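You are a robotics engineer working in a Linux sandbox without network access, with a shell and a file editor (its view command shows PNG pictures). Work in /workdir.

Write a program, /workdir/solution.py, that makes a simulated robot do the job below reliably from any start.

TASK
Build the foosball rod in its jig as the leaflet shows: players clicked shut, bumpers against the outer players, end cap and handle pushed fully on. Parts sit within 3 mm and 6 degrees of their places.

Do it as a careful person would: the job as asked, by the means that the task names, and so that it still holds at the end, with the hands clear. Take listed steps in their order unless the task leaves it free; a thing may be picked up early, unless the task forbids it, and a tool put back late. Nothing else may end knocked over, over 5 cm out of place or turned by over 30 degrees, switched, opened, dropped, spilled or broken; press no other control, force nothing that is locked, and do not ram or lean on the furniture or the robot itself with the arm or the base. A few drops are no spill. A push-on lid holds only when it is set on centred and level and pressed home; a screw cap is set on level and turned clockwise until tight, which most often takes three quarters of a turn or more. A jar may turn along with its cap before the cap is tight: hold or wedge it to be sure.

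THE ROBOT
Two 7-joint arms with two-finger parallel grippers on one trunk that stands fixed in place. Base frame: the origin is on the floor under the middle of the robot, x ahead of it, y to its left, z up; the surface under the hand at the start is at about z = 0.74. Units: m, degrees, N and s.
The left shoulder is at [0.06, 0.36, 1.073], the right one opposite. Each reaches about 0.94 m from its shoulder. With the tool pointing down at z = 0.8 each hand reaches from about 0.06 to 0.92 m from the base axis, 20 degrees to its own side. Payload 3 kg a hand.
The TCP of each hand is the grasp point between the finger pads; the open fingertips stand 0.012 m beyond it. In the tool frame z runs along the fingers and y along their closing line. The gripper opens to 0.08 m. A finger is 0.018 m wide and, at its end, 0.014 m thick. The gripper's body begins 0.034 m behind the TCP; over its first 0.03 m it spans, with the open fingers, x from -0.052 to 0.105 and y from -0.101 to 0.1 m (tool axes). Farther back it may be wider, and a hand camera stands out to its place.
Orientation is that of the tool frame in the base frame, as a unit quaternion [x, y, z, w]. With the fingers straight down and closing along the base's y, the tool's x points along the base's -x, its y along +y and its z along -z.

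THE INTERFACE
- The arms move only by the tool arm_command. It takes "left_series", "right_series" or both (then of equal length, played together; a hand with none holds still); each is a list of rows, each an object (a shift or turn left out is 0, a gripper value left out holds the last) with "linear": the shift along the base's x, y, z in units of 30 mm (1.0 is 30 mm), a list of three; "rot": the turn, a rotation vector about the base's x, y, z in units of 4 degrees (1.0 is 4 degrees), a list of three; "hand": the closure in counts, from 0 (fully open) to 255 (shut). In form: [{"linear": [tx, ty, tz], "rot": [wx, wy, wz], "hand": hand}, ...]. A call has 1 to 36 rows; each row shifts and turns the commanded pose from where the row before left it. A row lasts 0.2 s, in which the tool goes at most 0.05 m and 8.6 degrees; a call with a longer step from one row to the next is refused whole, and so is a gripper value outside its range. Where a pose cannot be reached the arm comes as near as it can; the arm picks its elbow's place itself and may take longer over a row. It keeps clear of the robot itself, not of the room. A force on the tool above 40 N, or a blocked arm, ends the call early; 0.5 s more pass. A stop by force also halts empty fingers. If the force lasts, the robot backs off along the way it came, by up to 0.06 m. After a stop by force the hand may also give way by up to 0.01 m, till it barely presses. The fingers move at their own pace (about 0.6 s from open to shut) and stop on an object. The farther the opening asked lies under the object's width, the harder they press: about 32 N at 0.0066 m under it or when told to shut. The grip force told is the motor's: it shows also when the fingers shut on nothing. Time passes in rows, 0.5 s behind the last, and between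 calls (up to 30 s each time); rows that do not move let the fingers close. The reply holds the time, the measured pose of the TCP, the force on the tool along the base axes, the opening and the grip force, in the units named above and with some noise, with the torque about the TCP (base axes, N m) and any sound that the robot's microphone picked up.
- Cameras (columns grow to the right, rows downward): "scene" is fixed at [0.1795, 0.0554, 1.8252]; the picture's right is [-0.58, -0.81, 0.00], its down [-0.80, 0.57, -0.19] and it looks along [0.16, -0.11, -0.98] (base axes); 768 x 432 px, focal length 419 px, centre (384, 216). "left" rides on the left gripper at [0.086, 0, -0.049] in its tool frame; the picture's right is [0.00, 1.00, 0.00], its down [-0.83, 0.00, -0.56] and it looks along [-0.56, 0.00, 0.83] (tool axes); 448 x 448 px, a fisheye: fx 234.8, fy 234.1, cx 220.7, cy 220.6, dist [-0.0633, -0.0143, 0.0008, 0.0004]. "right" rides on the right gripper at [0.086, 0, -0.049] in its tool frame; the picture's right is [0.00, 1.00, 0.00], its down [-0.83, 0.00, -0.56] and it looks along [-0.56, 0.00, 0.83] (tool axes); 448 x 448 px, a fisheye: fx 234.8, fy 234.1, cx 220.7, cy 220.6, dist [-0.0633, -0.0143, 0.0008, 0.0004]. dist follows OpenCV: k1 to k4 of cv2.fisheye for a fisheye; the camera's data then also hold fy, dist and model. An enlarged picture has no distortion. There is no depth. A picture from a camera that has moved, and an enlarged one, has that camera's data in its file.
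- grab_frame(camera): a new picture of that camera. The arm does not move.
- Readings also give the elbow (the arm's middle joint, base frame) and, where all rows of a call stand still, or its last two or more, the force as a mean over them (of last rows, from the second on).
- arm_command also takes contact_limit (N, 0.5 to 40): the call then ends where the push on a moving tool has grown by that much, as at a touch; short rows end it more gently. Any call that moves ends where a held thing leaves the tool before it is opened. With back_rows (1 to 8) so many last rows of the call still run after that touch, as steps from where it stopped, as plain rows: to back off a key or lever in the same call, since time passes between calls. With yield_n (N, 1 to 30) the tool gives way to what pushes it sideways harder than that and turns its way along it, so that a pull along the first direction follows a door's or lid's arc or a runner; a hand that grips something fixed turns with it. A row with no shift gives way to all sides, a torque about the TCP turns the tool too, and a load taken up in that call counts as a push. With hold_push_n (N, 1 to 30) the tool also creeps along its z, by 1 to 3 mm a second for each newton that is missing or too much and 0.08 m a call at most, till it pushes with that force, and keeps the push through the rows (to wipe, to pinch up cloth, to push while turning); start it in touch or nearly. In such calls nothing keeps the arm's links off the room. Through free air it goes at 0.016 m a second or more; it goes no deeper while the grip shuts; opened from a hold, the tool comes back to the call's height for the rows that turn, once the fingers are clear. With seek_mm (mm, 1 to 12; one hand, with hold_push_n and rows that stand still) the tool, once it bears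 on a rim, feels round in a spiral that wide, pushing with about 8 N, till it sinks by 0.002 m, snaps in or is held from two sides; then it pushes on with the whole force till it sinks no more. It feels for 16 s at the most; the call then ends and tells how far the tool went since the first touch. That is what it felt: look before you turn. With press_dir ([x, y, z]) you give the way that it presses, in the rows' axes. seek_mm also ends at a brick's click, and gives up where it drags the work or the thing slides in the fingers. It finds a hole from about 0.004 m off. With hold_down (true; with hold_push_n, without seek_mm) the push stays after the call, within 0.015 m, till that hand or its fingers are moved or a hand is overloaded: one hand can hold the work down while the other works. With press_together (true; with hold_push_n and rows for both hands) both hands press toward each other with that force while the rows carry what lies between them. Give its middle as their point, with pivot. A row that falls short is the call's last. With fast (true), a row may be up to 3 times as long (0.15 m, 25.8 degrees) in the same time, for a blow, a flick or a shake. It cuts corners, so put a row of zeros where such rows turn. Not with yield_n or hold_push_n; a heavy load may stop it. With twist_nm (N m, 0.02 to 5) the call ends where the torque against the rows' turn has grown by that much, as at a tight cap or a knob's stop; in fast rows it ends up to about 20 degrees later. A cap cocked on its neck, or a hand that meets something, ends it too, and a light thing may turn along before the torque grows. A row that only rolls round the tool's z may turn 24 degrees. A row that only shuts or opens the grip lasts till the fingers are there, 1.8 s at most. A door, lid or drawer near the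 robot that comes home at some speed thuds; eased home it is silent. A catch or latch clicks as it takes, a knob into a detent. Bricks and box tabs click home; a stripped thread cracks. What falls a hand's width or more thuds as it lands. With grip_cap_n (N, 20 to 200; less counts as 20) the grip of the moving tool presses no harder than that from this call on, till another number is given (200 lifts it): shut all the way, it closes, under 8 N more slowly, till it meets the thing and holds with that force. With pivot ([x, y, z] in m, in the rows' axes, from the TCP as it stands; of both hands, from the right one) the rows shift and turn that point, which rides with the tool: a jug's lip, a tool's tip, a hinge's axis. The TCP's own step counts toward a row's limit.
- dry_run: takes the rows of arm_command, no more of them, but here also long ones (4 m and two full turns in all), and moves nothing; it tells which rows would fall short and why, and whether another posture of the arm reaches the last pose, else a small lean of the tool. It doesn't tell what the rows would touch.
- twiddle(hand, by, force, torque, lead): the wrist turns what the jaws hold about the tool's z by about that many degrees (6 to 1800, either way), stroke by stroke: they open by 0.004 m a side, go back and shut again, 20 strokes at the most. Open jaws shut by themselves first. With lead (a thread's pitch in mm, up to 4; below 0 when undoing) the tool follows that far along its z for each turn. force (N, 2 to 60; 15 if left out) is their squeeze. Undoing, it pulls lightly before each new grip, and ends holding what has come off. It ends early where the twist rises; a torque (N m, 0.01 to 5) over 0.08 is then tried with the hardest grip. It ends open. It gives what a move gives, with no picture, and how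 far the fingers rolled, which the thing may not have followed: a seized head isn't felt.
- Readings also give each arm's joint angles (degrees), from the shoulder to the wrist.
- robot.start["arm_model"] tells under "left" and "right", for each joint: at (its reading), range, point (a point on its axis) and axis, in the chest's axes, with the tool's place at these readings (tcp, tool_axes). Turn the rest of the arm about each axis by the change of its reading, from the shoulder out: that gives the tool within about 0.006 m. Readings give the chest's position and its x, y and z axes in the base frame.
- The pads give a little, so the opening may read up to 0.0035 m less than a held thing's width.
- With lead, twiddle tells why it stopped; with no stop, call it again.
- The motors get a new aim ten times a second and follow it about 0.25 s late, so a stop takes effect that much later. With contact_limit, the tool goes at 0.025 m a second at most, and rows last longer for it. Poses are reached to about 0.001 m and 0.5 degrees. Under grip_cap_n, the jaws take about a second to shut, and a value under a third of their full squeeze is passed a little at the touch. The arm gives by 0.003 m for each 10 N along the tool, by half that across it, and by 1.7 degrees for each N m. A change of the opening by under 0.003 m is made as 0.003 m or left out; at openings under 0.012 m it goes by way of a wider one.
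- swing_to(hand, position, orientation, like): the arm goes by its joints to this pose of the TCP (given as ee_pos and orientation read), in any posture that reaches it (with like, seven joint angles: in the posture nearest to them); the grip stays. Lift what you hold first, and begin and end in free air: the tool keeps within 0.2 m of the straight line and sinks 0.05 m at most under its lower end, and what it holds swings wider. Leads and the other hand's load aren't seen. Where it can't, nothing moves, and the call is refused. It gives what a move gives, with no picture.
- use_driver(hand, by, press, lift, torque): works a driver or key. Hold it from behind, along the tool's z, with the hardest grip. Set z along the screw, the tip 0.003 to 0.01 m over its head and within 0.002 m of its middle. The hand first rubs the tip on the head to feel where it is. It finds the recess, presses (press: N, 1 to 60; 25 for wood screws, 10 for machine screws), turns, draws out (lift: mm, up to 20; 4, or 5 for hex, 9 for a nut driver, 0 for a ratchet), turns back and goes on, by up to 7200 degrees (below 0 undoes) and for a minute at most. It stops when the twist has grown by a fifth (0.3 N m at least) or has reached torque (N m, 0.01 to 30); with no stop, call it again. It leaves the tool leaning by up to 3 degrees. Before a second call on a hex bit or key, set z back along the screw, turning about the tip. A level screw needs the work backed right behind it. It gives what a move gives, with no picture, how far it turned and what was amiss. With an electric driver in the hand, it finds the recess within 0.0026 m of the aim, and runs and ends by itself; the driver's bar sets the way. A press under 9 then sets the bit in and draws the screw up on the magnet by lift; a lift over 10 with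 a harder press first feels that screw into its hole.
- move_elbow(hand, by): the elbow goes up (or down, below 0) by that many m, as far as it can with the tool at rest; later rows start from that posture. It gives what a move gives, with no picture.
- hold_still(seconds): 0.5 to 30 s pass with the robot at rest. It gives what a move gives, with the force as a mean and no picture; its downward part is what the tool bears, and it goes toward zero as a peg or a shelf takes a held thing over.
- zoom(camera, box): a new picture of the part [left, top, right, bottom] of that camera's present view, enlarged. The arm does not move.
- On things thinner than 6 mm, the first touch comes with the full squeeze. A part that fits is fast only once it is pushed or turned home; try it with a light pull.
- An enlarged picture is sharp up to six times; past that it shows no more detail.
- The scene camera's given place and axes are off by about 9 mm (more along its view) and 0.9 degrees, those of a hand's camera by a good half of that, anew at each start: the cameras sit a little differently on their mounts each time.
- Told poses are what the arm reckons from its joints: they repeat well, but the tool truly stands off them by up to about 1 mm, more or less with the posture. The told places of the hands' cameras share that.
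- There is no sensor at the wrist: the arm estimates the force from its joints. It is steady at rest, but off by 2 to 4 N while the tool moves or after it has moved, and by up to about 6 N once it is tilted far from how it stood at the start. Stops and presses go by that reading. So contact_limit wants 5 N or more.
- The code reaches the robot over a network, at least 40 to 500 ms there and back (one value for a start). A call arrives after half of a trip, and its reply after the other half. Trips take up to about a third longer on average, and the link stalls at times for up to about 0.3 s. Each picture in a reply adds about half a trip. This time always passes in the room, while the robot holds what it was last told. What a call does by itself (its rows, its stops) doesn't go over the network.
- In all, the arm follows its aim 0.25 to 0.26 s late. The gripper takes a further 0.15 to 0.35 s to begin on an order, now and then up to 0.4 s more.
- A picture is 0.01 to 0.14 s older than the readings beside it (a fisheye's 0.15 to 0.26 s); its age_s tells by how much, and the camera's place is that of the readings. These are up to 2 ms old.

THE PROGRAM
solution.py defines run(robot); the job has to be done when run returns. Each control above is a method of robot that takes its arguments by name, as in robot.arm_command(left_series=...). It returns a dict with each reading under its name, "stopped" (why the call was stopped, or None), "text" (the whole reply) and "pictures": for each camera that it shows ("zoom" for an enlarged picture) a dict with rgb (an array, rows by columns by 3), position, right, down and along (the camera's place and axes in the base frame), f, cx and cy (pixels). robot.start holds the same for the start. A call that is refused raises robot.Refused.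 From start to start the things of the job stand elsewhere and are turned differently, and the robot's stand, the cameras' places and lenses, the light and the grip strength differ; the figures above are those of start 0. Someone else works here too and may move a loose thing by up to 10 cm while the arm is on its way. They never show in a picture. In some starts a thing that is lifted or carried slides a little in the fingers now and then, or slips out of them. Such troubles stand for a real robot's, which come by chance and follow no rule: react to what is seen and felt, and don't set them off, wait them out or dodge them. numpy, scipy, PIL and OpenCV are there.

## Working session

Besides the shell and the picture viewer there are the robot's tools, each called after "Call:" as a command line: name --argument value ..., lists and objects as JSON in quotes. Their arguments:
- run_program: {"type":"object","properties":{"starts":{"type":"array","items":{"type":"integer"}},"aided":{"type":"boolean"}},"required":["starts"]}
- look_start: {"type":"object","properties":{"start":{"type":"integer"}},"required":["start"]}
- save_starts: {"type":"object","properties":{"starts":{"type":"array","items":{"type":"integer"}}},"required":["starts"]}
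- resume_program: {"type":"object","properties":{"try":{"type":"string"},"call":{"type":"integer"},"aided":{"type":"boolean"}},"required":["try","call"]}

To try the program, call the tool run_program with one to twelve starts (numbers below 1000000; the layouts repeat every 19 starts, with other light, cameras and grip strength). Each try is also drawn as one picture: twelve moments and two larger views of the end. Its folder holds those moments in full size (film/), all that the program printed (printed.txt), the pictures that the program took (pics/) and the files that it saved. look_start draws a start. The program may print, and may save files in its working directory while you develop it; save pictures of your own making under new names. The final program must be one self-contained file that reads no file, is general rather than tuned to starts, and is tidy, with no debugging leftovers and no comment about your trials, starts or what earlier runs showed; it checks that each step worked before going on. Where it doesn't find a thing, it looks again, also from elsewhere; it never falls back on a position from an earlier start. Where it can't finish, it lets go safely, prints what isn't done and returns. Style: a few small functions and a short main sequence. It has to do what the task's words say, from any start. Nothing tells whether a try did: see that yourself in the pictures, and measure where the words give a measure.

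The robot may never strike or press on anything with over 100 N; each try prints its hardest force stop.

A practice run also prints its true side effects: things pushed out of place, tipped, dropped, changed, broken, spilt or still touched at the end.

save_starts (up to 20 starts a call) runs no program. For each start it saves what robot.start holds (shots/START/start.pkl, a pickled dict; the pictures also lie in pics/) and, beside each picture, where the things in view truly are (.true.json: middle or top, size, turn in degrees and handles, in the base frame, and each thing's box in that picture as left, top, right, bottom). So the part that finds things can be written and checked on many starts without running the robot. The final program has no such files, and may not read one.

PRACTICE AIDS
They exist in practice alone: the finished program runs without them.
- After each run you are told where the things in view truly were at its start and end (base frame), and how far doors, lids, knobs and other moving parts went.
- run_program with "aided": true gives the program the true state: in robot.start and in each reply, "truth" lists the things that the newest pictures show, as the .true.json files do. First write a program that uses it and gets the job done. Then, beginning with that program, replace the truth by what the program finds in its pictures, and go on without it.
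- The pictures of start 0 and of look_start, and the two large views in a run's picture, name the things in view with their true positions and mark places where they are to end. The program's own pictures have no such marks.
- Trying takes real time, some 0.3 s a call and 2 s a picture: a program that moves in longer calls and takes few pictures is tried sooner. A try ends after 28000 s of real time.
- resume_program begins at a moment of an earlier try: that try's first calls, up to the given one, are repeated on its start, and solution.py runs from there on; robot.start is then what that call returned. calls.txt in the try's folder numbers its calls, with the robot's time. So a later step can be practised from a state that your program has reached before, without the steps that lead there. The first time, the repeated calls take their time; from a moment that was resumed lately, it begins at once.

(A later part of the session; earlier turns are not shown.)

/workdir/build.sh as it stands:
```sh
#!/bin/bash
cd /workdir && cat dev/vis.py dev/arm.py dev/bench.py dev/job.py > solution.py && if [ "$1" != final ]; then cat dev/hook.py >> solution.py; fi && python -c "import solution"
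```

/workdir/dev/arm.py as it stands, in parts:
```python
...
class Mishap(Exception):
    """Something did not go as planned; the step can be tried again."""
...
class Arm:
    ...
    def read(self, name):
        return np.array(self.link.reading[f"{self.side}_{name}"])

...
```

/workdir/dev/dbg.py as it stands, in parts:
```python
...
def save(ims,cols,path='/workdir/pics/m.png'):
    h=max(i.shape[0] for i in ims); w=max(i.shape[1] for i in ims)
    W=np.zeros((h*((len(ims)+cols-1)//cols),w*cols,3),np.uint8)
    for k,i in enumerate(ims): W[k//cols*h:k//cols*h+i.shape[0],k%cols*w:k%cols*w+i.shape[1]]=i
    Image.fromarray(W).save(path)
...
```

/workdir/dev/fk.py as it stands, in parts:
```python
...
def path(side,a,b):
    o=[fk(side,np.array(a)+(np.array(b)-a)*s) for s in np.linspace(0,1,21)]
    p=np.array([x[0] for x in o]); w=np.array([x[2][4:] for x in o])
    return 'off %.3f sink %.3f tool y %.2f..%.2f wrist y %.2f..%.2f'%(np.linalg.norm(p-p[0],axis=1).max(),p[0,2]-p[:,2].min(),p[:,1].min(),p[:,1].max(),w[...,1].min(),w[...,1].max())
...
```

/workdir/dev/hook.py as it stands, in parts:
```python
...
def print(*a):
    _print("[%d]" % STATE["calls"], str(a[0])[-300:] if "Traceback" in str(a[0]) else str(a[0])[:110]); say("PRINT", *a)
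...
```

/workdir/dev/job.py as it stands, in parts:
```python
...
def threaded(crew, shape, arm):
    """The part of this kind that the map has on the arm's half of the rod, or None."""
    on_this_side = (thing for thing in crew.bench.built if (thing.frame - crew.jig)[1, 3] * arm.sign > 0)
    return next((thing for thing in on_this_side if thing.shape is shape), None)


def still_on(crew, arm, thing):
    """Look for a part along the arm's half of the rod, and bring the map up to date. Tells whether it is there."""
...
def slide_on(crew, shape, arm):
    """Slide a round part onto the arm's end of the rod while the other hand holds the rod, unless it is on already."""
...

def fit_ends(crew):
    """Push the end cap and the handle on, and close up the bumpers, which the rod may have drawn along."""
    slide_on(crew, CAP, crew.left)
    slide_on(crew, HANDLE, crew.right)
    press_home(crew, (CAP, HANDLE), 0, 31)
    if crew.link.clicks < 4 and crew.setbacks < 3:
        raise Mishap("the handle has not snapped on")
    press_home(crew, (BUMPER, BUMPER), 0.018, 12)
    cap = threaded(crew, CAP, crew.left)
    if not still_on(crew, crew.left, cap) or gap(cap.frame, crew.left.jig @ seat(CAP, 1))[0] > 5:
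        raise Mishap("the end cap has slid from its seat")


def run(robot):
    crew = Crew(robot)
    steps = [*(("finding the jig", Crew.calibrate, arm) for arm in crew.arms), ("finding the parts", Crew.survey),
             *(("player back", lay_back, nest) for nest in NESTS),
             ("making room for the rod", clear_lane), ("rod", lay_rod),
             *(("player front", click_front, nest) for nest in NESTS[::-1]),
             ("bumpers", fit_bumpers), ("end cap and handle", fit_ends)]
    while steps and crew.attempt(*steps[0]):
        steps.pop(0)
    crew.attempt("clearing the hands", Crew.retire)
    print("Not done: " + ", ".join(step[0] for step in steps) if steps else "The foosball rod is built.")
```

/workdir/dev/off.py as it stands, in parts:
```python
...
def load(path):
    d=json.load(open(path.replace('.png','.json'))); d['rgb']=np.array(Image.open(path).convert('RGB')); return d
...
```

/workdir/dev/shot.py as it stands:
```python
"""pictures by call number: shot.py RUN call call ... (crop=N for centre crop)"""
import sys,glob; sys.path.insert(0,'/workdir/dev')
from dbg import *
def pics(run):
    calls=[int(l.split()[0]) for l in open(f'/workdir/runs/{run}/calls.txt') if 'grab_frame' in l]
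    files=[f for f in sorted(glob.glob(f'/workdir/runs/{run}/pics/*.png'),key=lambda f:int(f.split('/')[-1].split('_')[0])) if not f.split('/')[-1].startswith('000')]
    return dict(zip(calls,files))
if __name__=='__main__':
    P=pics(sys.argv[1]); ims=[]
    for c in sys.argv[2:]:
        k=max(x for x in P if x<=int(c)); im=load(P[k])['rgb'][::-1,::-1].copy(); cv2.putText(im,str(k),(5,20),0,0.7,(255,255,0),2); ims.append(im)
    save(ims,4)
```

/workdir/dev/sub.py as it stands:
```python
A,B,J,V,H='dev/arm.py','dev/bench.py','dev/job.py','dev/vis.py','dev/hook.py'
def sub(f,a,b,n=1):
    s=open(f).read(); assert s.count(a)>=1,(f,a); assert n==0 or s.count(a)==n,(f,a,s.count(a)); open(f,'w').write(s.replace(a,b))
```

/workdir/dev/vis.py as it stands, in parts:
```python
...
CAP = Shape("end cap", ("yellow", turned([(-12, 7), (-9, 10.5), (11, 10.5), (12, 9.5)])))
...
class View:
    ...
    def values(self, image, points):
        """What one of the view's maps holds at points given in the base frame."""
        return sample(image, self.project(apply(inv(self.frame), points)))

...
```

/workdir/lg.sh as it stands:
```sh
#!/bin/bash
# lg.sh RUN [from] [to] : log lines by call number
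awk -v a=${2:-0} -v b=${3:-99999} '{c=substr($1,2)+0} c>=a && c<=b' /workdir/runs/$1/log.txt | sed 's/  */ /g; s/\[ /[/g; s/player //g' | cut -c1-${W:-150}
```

View /workdir/pics/leaf.png

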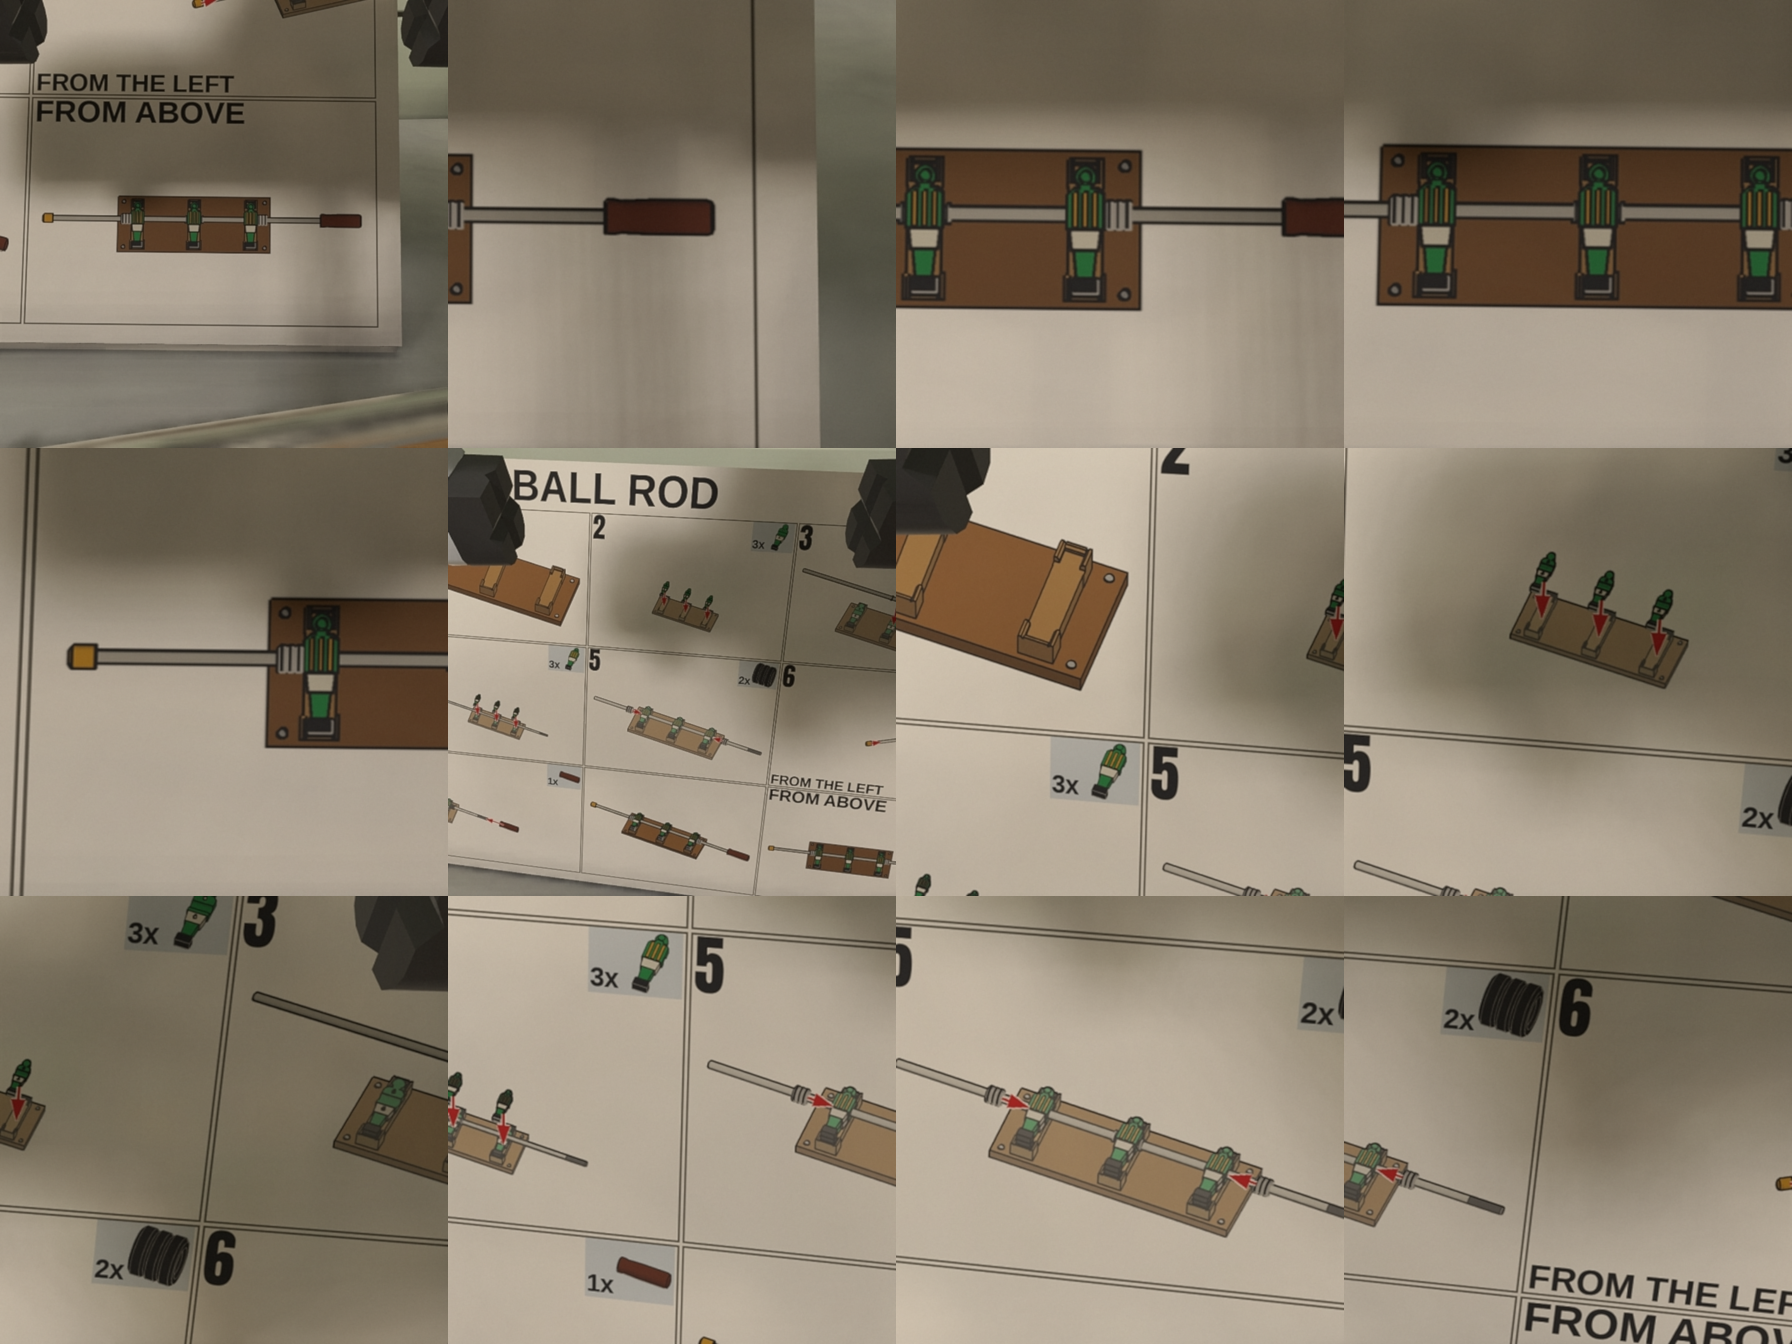

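```bash
cd /workdir && cat > solution.py <<'E'
def run(robot):
    def look(tag):
        r = robot.grab_frame(camera="left")
        print(tag, r["left_ee_pos"], r["left_gripper_width"], r["left_contact_force"], [(t["name"][-3:], t["centre"], t.get("tilt"), t["yaw"]) for t in r["truth"] if t["name"] in ("end cap", "steel rod")])
        return r
    r = look("held")
    w = r["left_gripper_width"]
    for extra in (0.005, 0.007):
        w = robot.arm_command(left_series=[{"hand": 255 * (1 - (w + (0.005 if extra == 0.005 else 0.007)) / 0.08)}])["left_gripper_width"]
        look("open")
    robot.arm_command(left_series=[{"linear": [0, 0, 0.68]}] * 2)
    look("lifted")
E
```

```text
(no output)
```

Call:
resume_program --try "069_start85" --call 428 --aided true

```text
start 85: the program crashed; ended at 707 s after 1 calls; force stops 0; side effects: sr rod is still touched; sr tip is still touched; picture: runs/070_start85/film.png
truly, at the start (base frame, m): player back middle [0.363, 0.112, 0.748], turned -150.0 degrees; player back middle [0.432, 0.319, 0.748], turned 62.0 degrees; player back middle [0.29, 0.11, 0.748], turned 2.0 degrees; steel rod middle [0.568, -0.051, 0.768], turned -1.0 degrees; rubber bumper middle [0.451, 0.107, 0.757], turned 83.0 degrees; rubber bumper middle [0.584, -0.452, 0.757], turned -27.0 degrees; end cap middle [0.463, 0.193, 0.756], turned -97.0 degrees; striped player front middle [0.348, -0.386, 0.745], turned 147.0 degrees; striped player front middle [0.324, -0.189, 0.745], turned 23.0 degrees; striped player front middle [0.448, -0.588, 0.745], turned 1.0 degrees; rod handle middle [0.538, -0.544, 0.76], turned 64.0 degrees; leaflet middle [0.793, -0.252, 0.873], turned -103.0 degrees; short parts rest middle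 [0.457, 0.152, 0.744], turned -97.0 degrees; lid middle [0.92, 0.39, 0.893], turned -80.0 degrees; long parts rest middle [0.553, -0.515, 0.744], turned -117.0 degrees; rod rest middle [0.569, -0.051, 0.754], turned -91.0 degrees
truly, at the end (base frame, m): player back middle [0.447, -0.28, 0.778], turned -90.0 degrees; player back middle [0.447, -0.02, 0.778], turned -90.0 degrees; player back middle [0.447, -0.15, 0.778], turned -90.0 degrees; steel rod middle [0.459, -0.15, 0.78], turned 0.0 degrees; rubber bumper middle [0.459, 0.006, 0.78], turned 0.0 degrees; rubber bumper middle [0.459, -0.306, 0.78], turned 0.0 degrees; end cap middle [0.46, 0.186, 0.762], turned -79.0 degrees; striped player front middle [0.447, -0.15, 0.787], turned -91.0 degrees; striped player front middle [0.447, -0.02, 0.787], turned -90.0 degrees; striped player front middle [0.447, -0.28, 0.787], turned -89.0 degrees; rod handle middle [0.538, -0.543, 0.76], turned 153.0 degrees; short parts rest middle [0.458, 0.152, 0.744], turned -97.0 degrees; long parts rest middle [0.552, -0.514, 0.744], turned -117.0 degrees; rod rest middle [0.569, -0.051, 0.754], turned -91.0 degrees; leaflet middle [0.793, -0.252, 0.873], turned -103.0 degrees
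Traceback (most recent call last):
  File "solution.py", line 6, in run
    r = look("held")
  File "solution.py", line 4, in look
    print(tag, r["left_ee_pos"], r["left_gripper_width"], r["left_contact_force"], [(t["name"][-3:], t["centre"], t.get("tilt"), t["yaw"]) for t in r["truth"] if t["name"] in ("end cap", "steel rod")])
               ~^^^^^^^^^^^^^^^
KeyError: 'left_ee_pos'
```

```bash
cd /workdir && ./lg.sh 069_start85 400 428 | cut -c1-170; ls runs/070_start85/pics; python - <<'E'
from PIL import Image
import glob,sys
sys.path.insert(0,'dev')
from shot import *
P=pics('069_start85')
a=Image.fromarray(load(P[421])['rgb']).rotate(180); b=Image.open(sorted(glob.glob('runs/070_start85/pics/*left.png'))[-1]).convert('RGB').rotate(180)
W=Image.new('RGB',(1200,600))
for k,im in enumerate((a,b)): W.paste(im.crop((124,40,324,240)).resize((600,600),Image.BICUBIC),(k*600,0))
W.save('pics/m.png')
E
```

```text
[404 673s] fit take end cap d [0.2 0.1 0. 0.1 0. 0. ] share 0.75 err [0.9 -1.4 -0.5] yaw 0.4 tilt 90
[407 678s] feel 8 False l left [0.7 -0.3 0. ] F [0.7 0.1 1.4]
[415 690s] fit hold_rod rod d [-0.4 -0.9 0. -0.2 0. 0. ] share 0.57 err [-0.1 -0.7 0. ] yaw -0.2 tilt 90
[418 694s] feel 8 False r left [0.1 0.1 0.2] F [-0.4 0.4 0.5]
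[421 697s] fit look_at_load end cap d [-1.1 0.6 1.1 -0. -0.9 0. ] share 0.65 err [0.2 -0.2 0.5] yaw -1.0 tilt 90
[421 697s] fit look_at_load end cap d [3.6 0.5 1.9 -0. 0.5 0. ] share 0.61 err [0.1 1.1 1.2] yaw -1.0 tilt 90
[421 697s] fit look_at_load end cap d [-5.4 0.7 0.2 -0. -2. 0. ] share 0.62 err [0.3 -1.9 -0.5] yaw -1.0 tilt 90
[421 697s] fit thread rod d [0.2 0.2 0. -0. 0. 0. ] share 0.81 err [0.1 -0.3 1. ] yaw -0.1 tilt 90
[427 705s] feel 10 False l left [-0.2 -0.2 0.1] F [0.2 1.8 -1.2]
[428 707s] feel 10 False l left [-0.3 -0.2 0.1] F [0.9 0.9 -0.9]
481_left.json
481_left.png
```

View /workdir/pics/m.png

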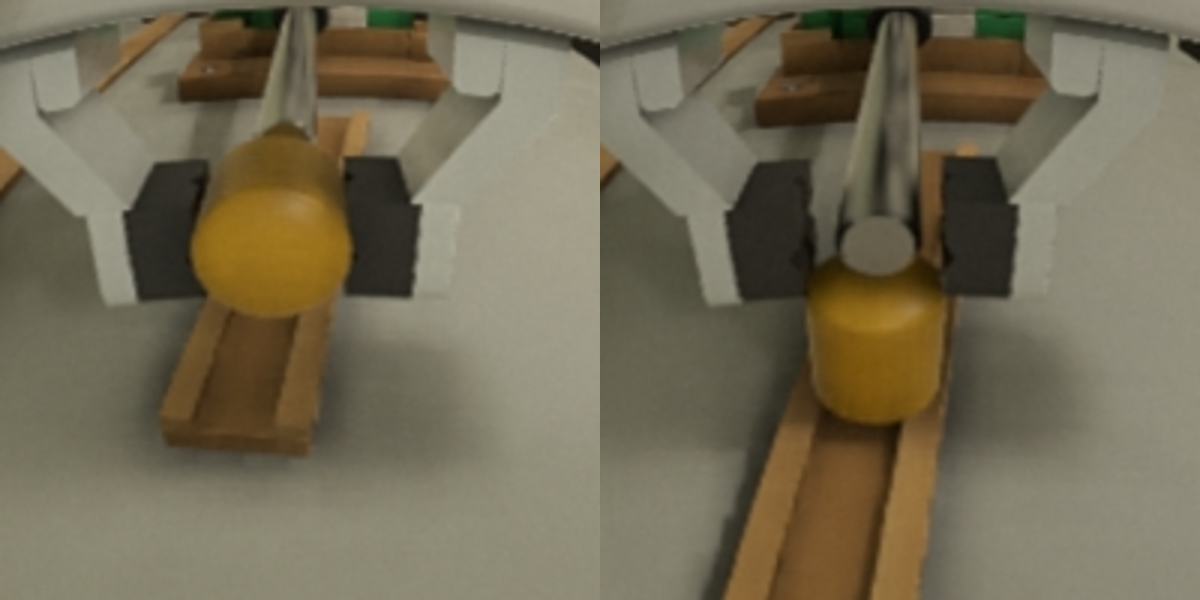

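```bash
cd /workdir && python - <<'E'
exec(open('dev/sub.py').read())
sub(J,'''def fit_ends(crew):
    """Push the end cap and the handle on, and close up the bumpers, which the rod may have drawn along."""
''','''def fit_cap(crew):
    """Slide the end cap on, and look whether it stays there."""
    slide_on(crew, CAP, crew.left)
    if not still_on(crew, crew.left, threaded(crew, CAP, crew.left)):
        raise Mishap("the end cap has not stayed on the rod")


def fit_handle(crew):
    """Press the handle on against the end cap, and close up the bumpers, which the rod may have drawn along."""
''')
sub(J,'("end cap and handle", fit_ends)','("end cap", fit_cap), ("handle", fit_handle)')
E
./build.sh; python dev/rep.py 069_start83 197 220 243
```

```text
069_start83 197 new [] gone [('player front', np.float64(0.31), np.float32(1.0), np.float32(0.1))]
069_start83 220 new [] gone [('player front', np.float64(0.31), np.float32(1.0), np.float32(0.09))]
069_start83 243 new [] gone []
```

View /workdir/pics/m.png

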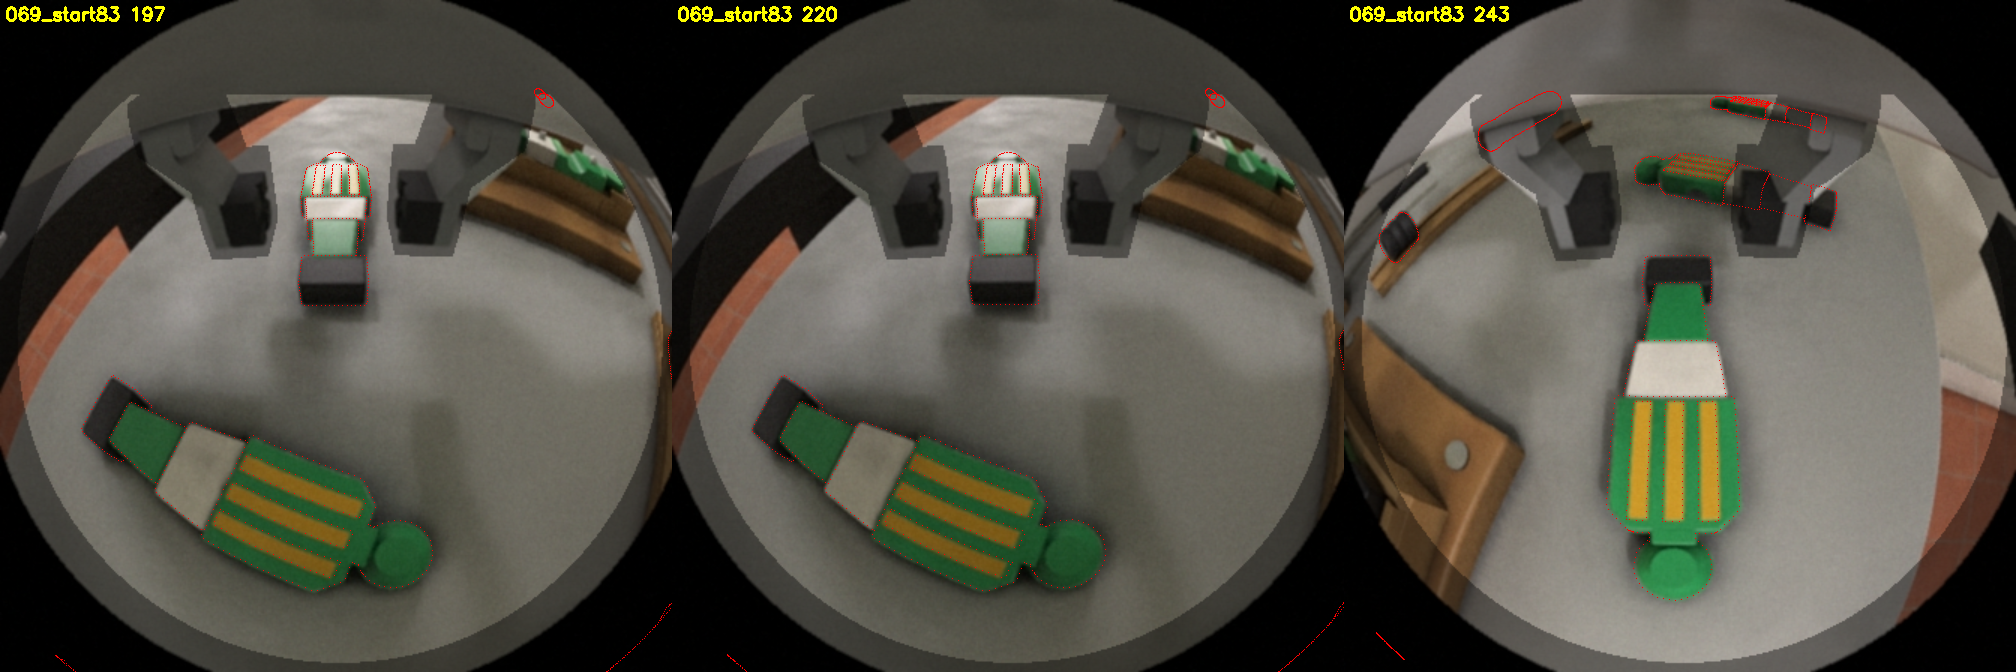

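```bash
cd /workdir && python - <<'E'
import glob,re,collections,numpy as np
D=collections.defaultdict(dict)
for f in sorted(glob.glob('runs/0[4-6]*/log.txt')):
    if int(f[5:8])<47 or int(f[5:8]) in (66,67): continue
    for l in open(f):
        m=re.match(r'\[(\d+) .*fit (\w+) (.*?) d \[.*share ([\d.]+)',l)
        if m:
            k=(m[2],m[3]); key=(f[5:16],m[1]); D[k][key]=max(D[k].get(key,0),float(m[4]))
for k,v in sorted(D.items()):
    a=np.array(list(v.values())); w=sorted(v,key=v.get)[:3]
    print(k,len(a),np.percentile(a,[0,1,5,50]).round(2),[(x[0],x[1],v[x]) for x in w])
E
```

```text
('calibrate', 'jig') 142 [0.75 0.76 0.8  0.86] [('049_start49', '30', 0.75), ('058_start69', '30', 0.76), ('049_start49', '17', 0.77)]
('confirm', 'player back') 199 [0.61 0.68 0.72 0.77] [('069_start88', '66', 0.61), ('048_start47', '69', 0.68), ('058_start63', '71', 0.68)]
('find_jig', 'jig') 71 [0.43 0.44 0.49 0.73] [('069_start89', '4', 0.43), ('058_start70', '4', 0.44), ('065_start80', '5', 0.44)]
('grip_rod', 'rod') 66 [0.47 0.48 0.51 0.66] [('057_start61', '239', 0.47), ('058_start71', '243', 0.48), ('048_start42', '215', 0.49)]
('hold_rod', 'rod') 256 [0.3  0.35 0.41 0.6 ] [('057_start61', '385', 0.3), ('048_start42', '439', 0.34), ('056_start61', '406', 0.34)]
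('jig_in', 'jig') 755 [0.   0.3  0.51 0.86] [('048_start44', '245', 0), ('058_start62', '240', 0.08), ('049_start43', '262', 0.21)]
('lay_rod', 'rod') 140 [0.56 0.57 0.61 0.81] [('065_start80', '270', 0.56), ('055_start60', '321', 0.57), ('065_start66', '262', 0.57)]
('look_at_load', 'bumper') 146 [0.71 0.73 0.77 0.87] [('048_start42', '329', 0.71), ('048_start39', '366', 0.73), ('069_start88', '393', 0.73)]
('look_at_load', 'end cap') 94 [0.42 0.48 0.49 0.67] [('049_start49', '403', 0.42), ('069_start84', '475', 0.48), ('047_start41', '437', 0.49)]
('look_at_load', 'handle') 95 [0.3  0.33 0.36 0.46] [('047_start41', '468', 0.3), ('056_start61', '759', 0.33), ('055_start58', '475', 0.34)]
('look_at_load', 'player back') 206 [0.37 0.46 0.54 0.66] [('048_start40', '121', 0.37), ('049_start49', '120', 0.44), ('049_start52', '81', 0.46)]
('look_at_load', 'player front') 210 [0.65 0.66 0.69 0.79] [('048_start47', '242', 0.65), ('048_start47', '248', 0.66), ('048_start47', '306', 0.66)]
('take', 'bumper') 245 [0.   0.44 0.52 0.73] [('065_start80', '411', 0), ('069_start84', '378', 0.32), ('049_start54', '409', 0.44)]
('take', 'end cap') 119 [0.19 0.34 0.44 0.75] [('058_start66', '817', 0.19), ('058_start66', '890', 0.34), ('058_start66', '791', 0.36)]
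('take', 'handle') 131 [0.   0.4  0.44 0.56] [('048_start38', '125', 0), ('048_start44', '124', 0.4), ('068_start82', '147', 0.41)]
('take', 'player back') 265 [0.   0.   0.53 0.69] [('055_start50', '70', 0), ('055_start63', '120', 0), ('069_start83', '71', 0)]
('take', 'player front') 324 [0.02 0.18 0.67 0.76] [('048_start43', '408', 0.02), ('048_start48', '237', 0.02), ('058_start67', '345', 0.05)]
('thread', 'rod') 304 [0.   0.   0.   0.64] [('047_start41', '468', 0), ('048_start38', '541', 0), ('048_start39', '489', 0)]
```

```bash
cd /workdir && python - <<'E'
import glob,re,pickle,numpy as np
n=0;lifts={}
for f in sorted(glob.glob('runs/0[3-6]*/log.txt')):
    r=int(f[5:8])
    if r<36 or r in (41,42,43,44,45,46,66,67): continue
    L=open(f).read().split('\n'); last=None
    for i,l in enumerate(L):
        m=re.match(r'\[(\d+) .*?\] take (?:player |end )?(\w+) \[([^\]]*)\]',l)
        if m: last=m; lifts[m[2]]=lifts.get(m[2],0)+1
        if 'left the tool' in l and last and last[2] in('handle','cap','bumper'):
            nxt=next((x for x in L[i:] if '-> ' in x or ' new ' in x),'')
            print(f[5:16],last[2],last[1],l[:60].replace('note [] stopped in ',''),'from',last[3][:18],'|',nxt[:95])
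print(lifts)
E
```

```text
036_start4/ bumper 436 [450 757s]   row 2 (right hand): the held from  186.8 -301.    12 | [464 782s]   new bumper [ 184.8 -387.1   12.   160.2    0.     0. ] err [-0.3 -0.2  1. ] yaw 38
036_start4/ bumper 1299 [1362 2144s]   row 1 (right hand): the he from  179.7 -380.1   12 | [1381 2180s]   new bumper [  13.4 -358.    12.    95.3    0.     0. ] err [ 0.3 -0.3  1. ] yaw 
036_start6/ bumper 1014 [1027 1397s]   row 12 (left hand): the he from  -0.6 521.3  12.   | [1042 1419s]   new bumper [ -14.4  418.6   12.  -138.1    0.     0. ] err [1.  0.4 0. ] yaw -6.
039_start6/ handle 166 [179 290s]   row 2 (right hand): the held from   35.1 -392.1   20 | [189 304s]   new handle [  35.9 -391.4   20.   101.8    0.     0. ] err [-1.2  0.1 -0. ] yaw -0
049_start43 handle 138 [148 221s]   row 2 (right hand): the held from  -29.9 -332.7   20 | [158 235s]   new handle [ 150.  -357.    15.    -3.2    0.     0. ] err [-29.2  36.9   0. ] yaw
049_start51 handle 392 [406 563s]   row 2 (right hand): the held from  -97.7 -459.    15 | [420 585s]   new handle [ -74.8 -453.5   15.    88.9    0.     0. ] err [0.7 0.4 0. ] yaw 0.0 t
049_start53 handle 134 [145 250s]   row 2 (right hand): the held from   28.3 -337.3   20 | [155 267s]   new handle [  28.6 -335.9   20.    92.9    0.     0. ] err [-0.8  1.1 -0. ] yaw -0
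055_start60 bumper 169 [184 256s]   row 6 (right hand): the held from   39.8 -270.    17 | [200 279s]   -> bumper  LOST [  -8.2 -375.2   12.    90.9    0.     0. ] err [ -47.1 -173.3    
055_start60 bumper 210 [223 317s]   row 1 (right hand): the held from   38.6 -201.5   11 | [238 339s]   -> bumper stray  [ -59.7 -353.1   11.7  -91.9  -88.6  -84.3] err [0.5 0.  0.7] yaw
055_start62 handle 538 [549 803s]   row 2 (right hand): the held from   61.6 -400.6   15 | [569 835s]   -> handle   [  60.  -394.3   15.    90.9    0.     0. ] err [0.7 0.1 0. ] yaw 0.2 
065_start66 handle 490 [504 770s]   row 2 (right hand): the held from   78.7 -393.    20 | [522 800s]   -> handle  LOST [  78.3 -393.7   20.    62.8    0.     0. ] err [803.   -3.2 745. 
065_start79 handle 449 [462 757s]   row 2 (right hand): the held from  121.8 -398.1   15 | [482 794s]   -> handle   [ 110.4 -396.6   15.   101.9    0.     0. ] err [0.9 0.6 0. ] yaw 0.2 
065_start80 handle 114 [125 205s]   row 2 (right hand): the held from   49.3 -351.6   20 | [141 230s]   -> handle   [  49.7 -348.1   20.    92.4    0.     0. ] err [ 0.  -0.4 -0. ] yaw -
065_start80 bumper 429 [440 734s]   row 8 (left hand): the held  from  -68.6  282.5   12 | [456 760s]   -> bumper stray  [-16.2 344.5  11.6 159.4  89.5  67.3] err [0.1 0.2 0.6] yaw -39.5
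{'back': 318, 'handle': 158, 'bumper': 328, 'front': 411, 'cap': 150}
```

Call:
run_program --starts '[95]' --aided true

```text
start 95: the program ran to its end; ended at 887 s after 517 calls; force stops 0; side effects: none; picture: runs/071_start95/film.png
truly, at the start (base frame, m): player back middle [0.372, 0.227, 0.748], turned -76.0 degrees; player back middle [0.554, 0.283, 0.748], turned 89.0 degrees; player back middle [0.402, 0.117, 0.748], turned 98.0 degrees; steel rod middle [0.625, -0.127, 0.768], turned 3.0 degrees; rubber bumper middle [0.523, 0.117, 0.757], turned 95.0 degrees; rubber bumper middle [0.526, -0.379, 0.757], turned 9.0 degrees; end cap middle [0.516, 0.203, 0.756], turned -85.0 degrees; striped player front middle [0.438, -0.432, 0.745], turned -66.0 degrees; striped player front middle [0.384, -0.354, 0.745], turned -79.0 degrees; striped player front middle [0.447, -0.56, 0.745], turned -161.0 degrees; rod handle middle [0.543, -0.48, 0.76], turned 100.0 degrees; short parts rest middle [0.52, 0.161, 0.744], turned -85.0 degrees; long parts rest middle [0.538, -0.448, 0.744], turned -81.0 degrees; rod rest middle [0.625, -0.127, 0.754], turned -87.0 degrees; leaflet middle [0.803, -0.09, 0.873], turned -97.0 degrees
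truly, at the end (base frame, m): player back middle [0.498, -0.15, 0.778], turned -90.0 degrees; player back middle [0.498, -0.021, 0.778], turned -90.0 degrees; player back middle [0.498, -0.28, 0.778], turned -90.0 degrees; steel rod middle [0.51, -0.149, 0.781], turned 0.0 degrees; rubber bumper middle [0.51, 0.005, 0.78], turned 0.0 degrees; rubber bumper middle [0.51, -0.306, 0.78], turned 0.0 degrees; end cap middle [0.51, 0.186, 0.78], turned 0.0 degrees; striped player front middle [0.498, -0.15, 0.787], turned -89.0 degrees; striped player front middle [0.498, -0.021, 0.787], turned -89.0 degrees; striped player front middle [0.498, -0.279, 0.787], turned -91.0 degrees; rod handle middle [0.51, -0.487, 0.781], turned 180.0 degrees; long parts rest middle [0.538, -0.448, 0.744], turned -81.0 degrees; short parts rest middle [0.519, 0.161, 0.744], turned -84.0 degrees; penetrating oil can middle [0.97, 0.39, 0.821], turned -80.0 degrees; pencil middle [0.95, -0.63, 0.744], turned -62.0 degrees
[516] The foosball rod is built.
```

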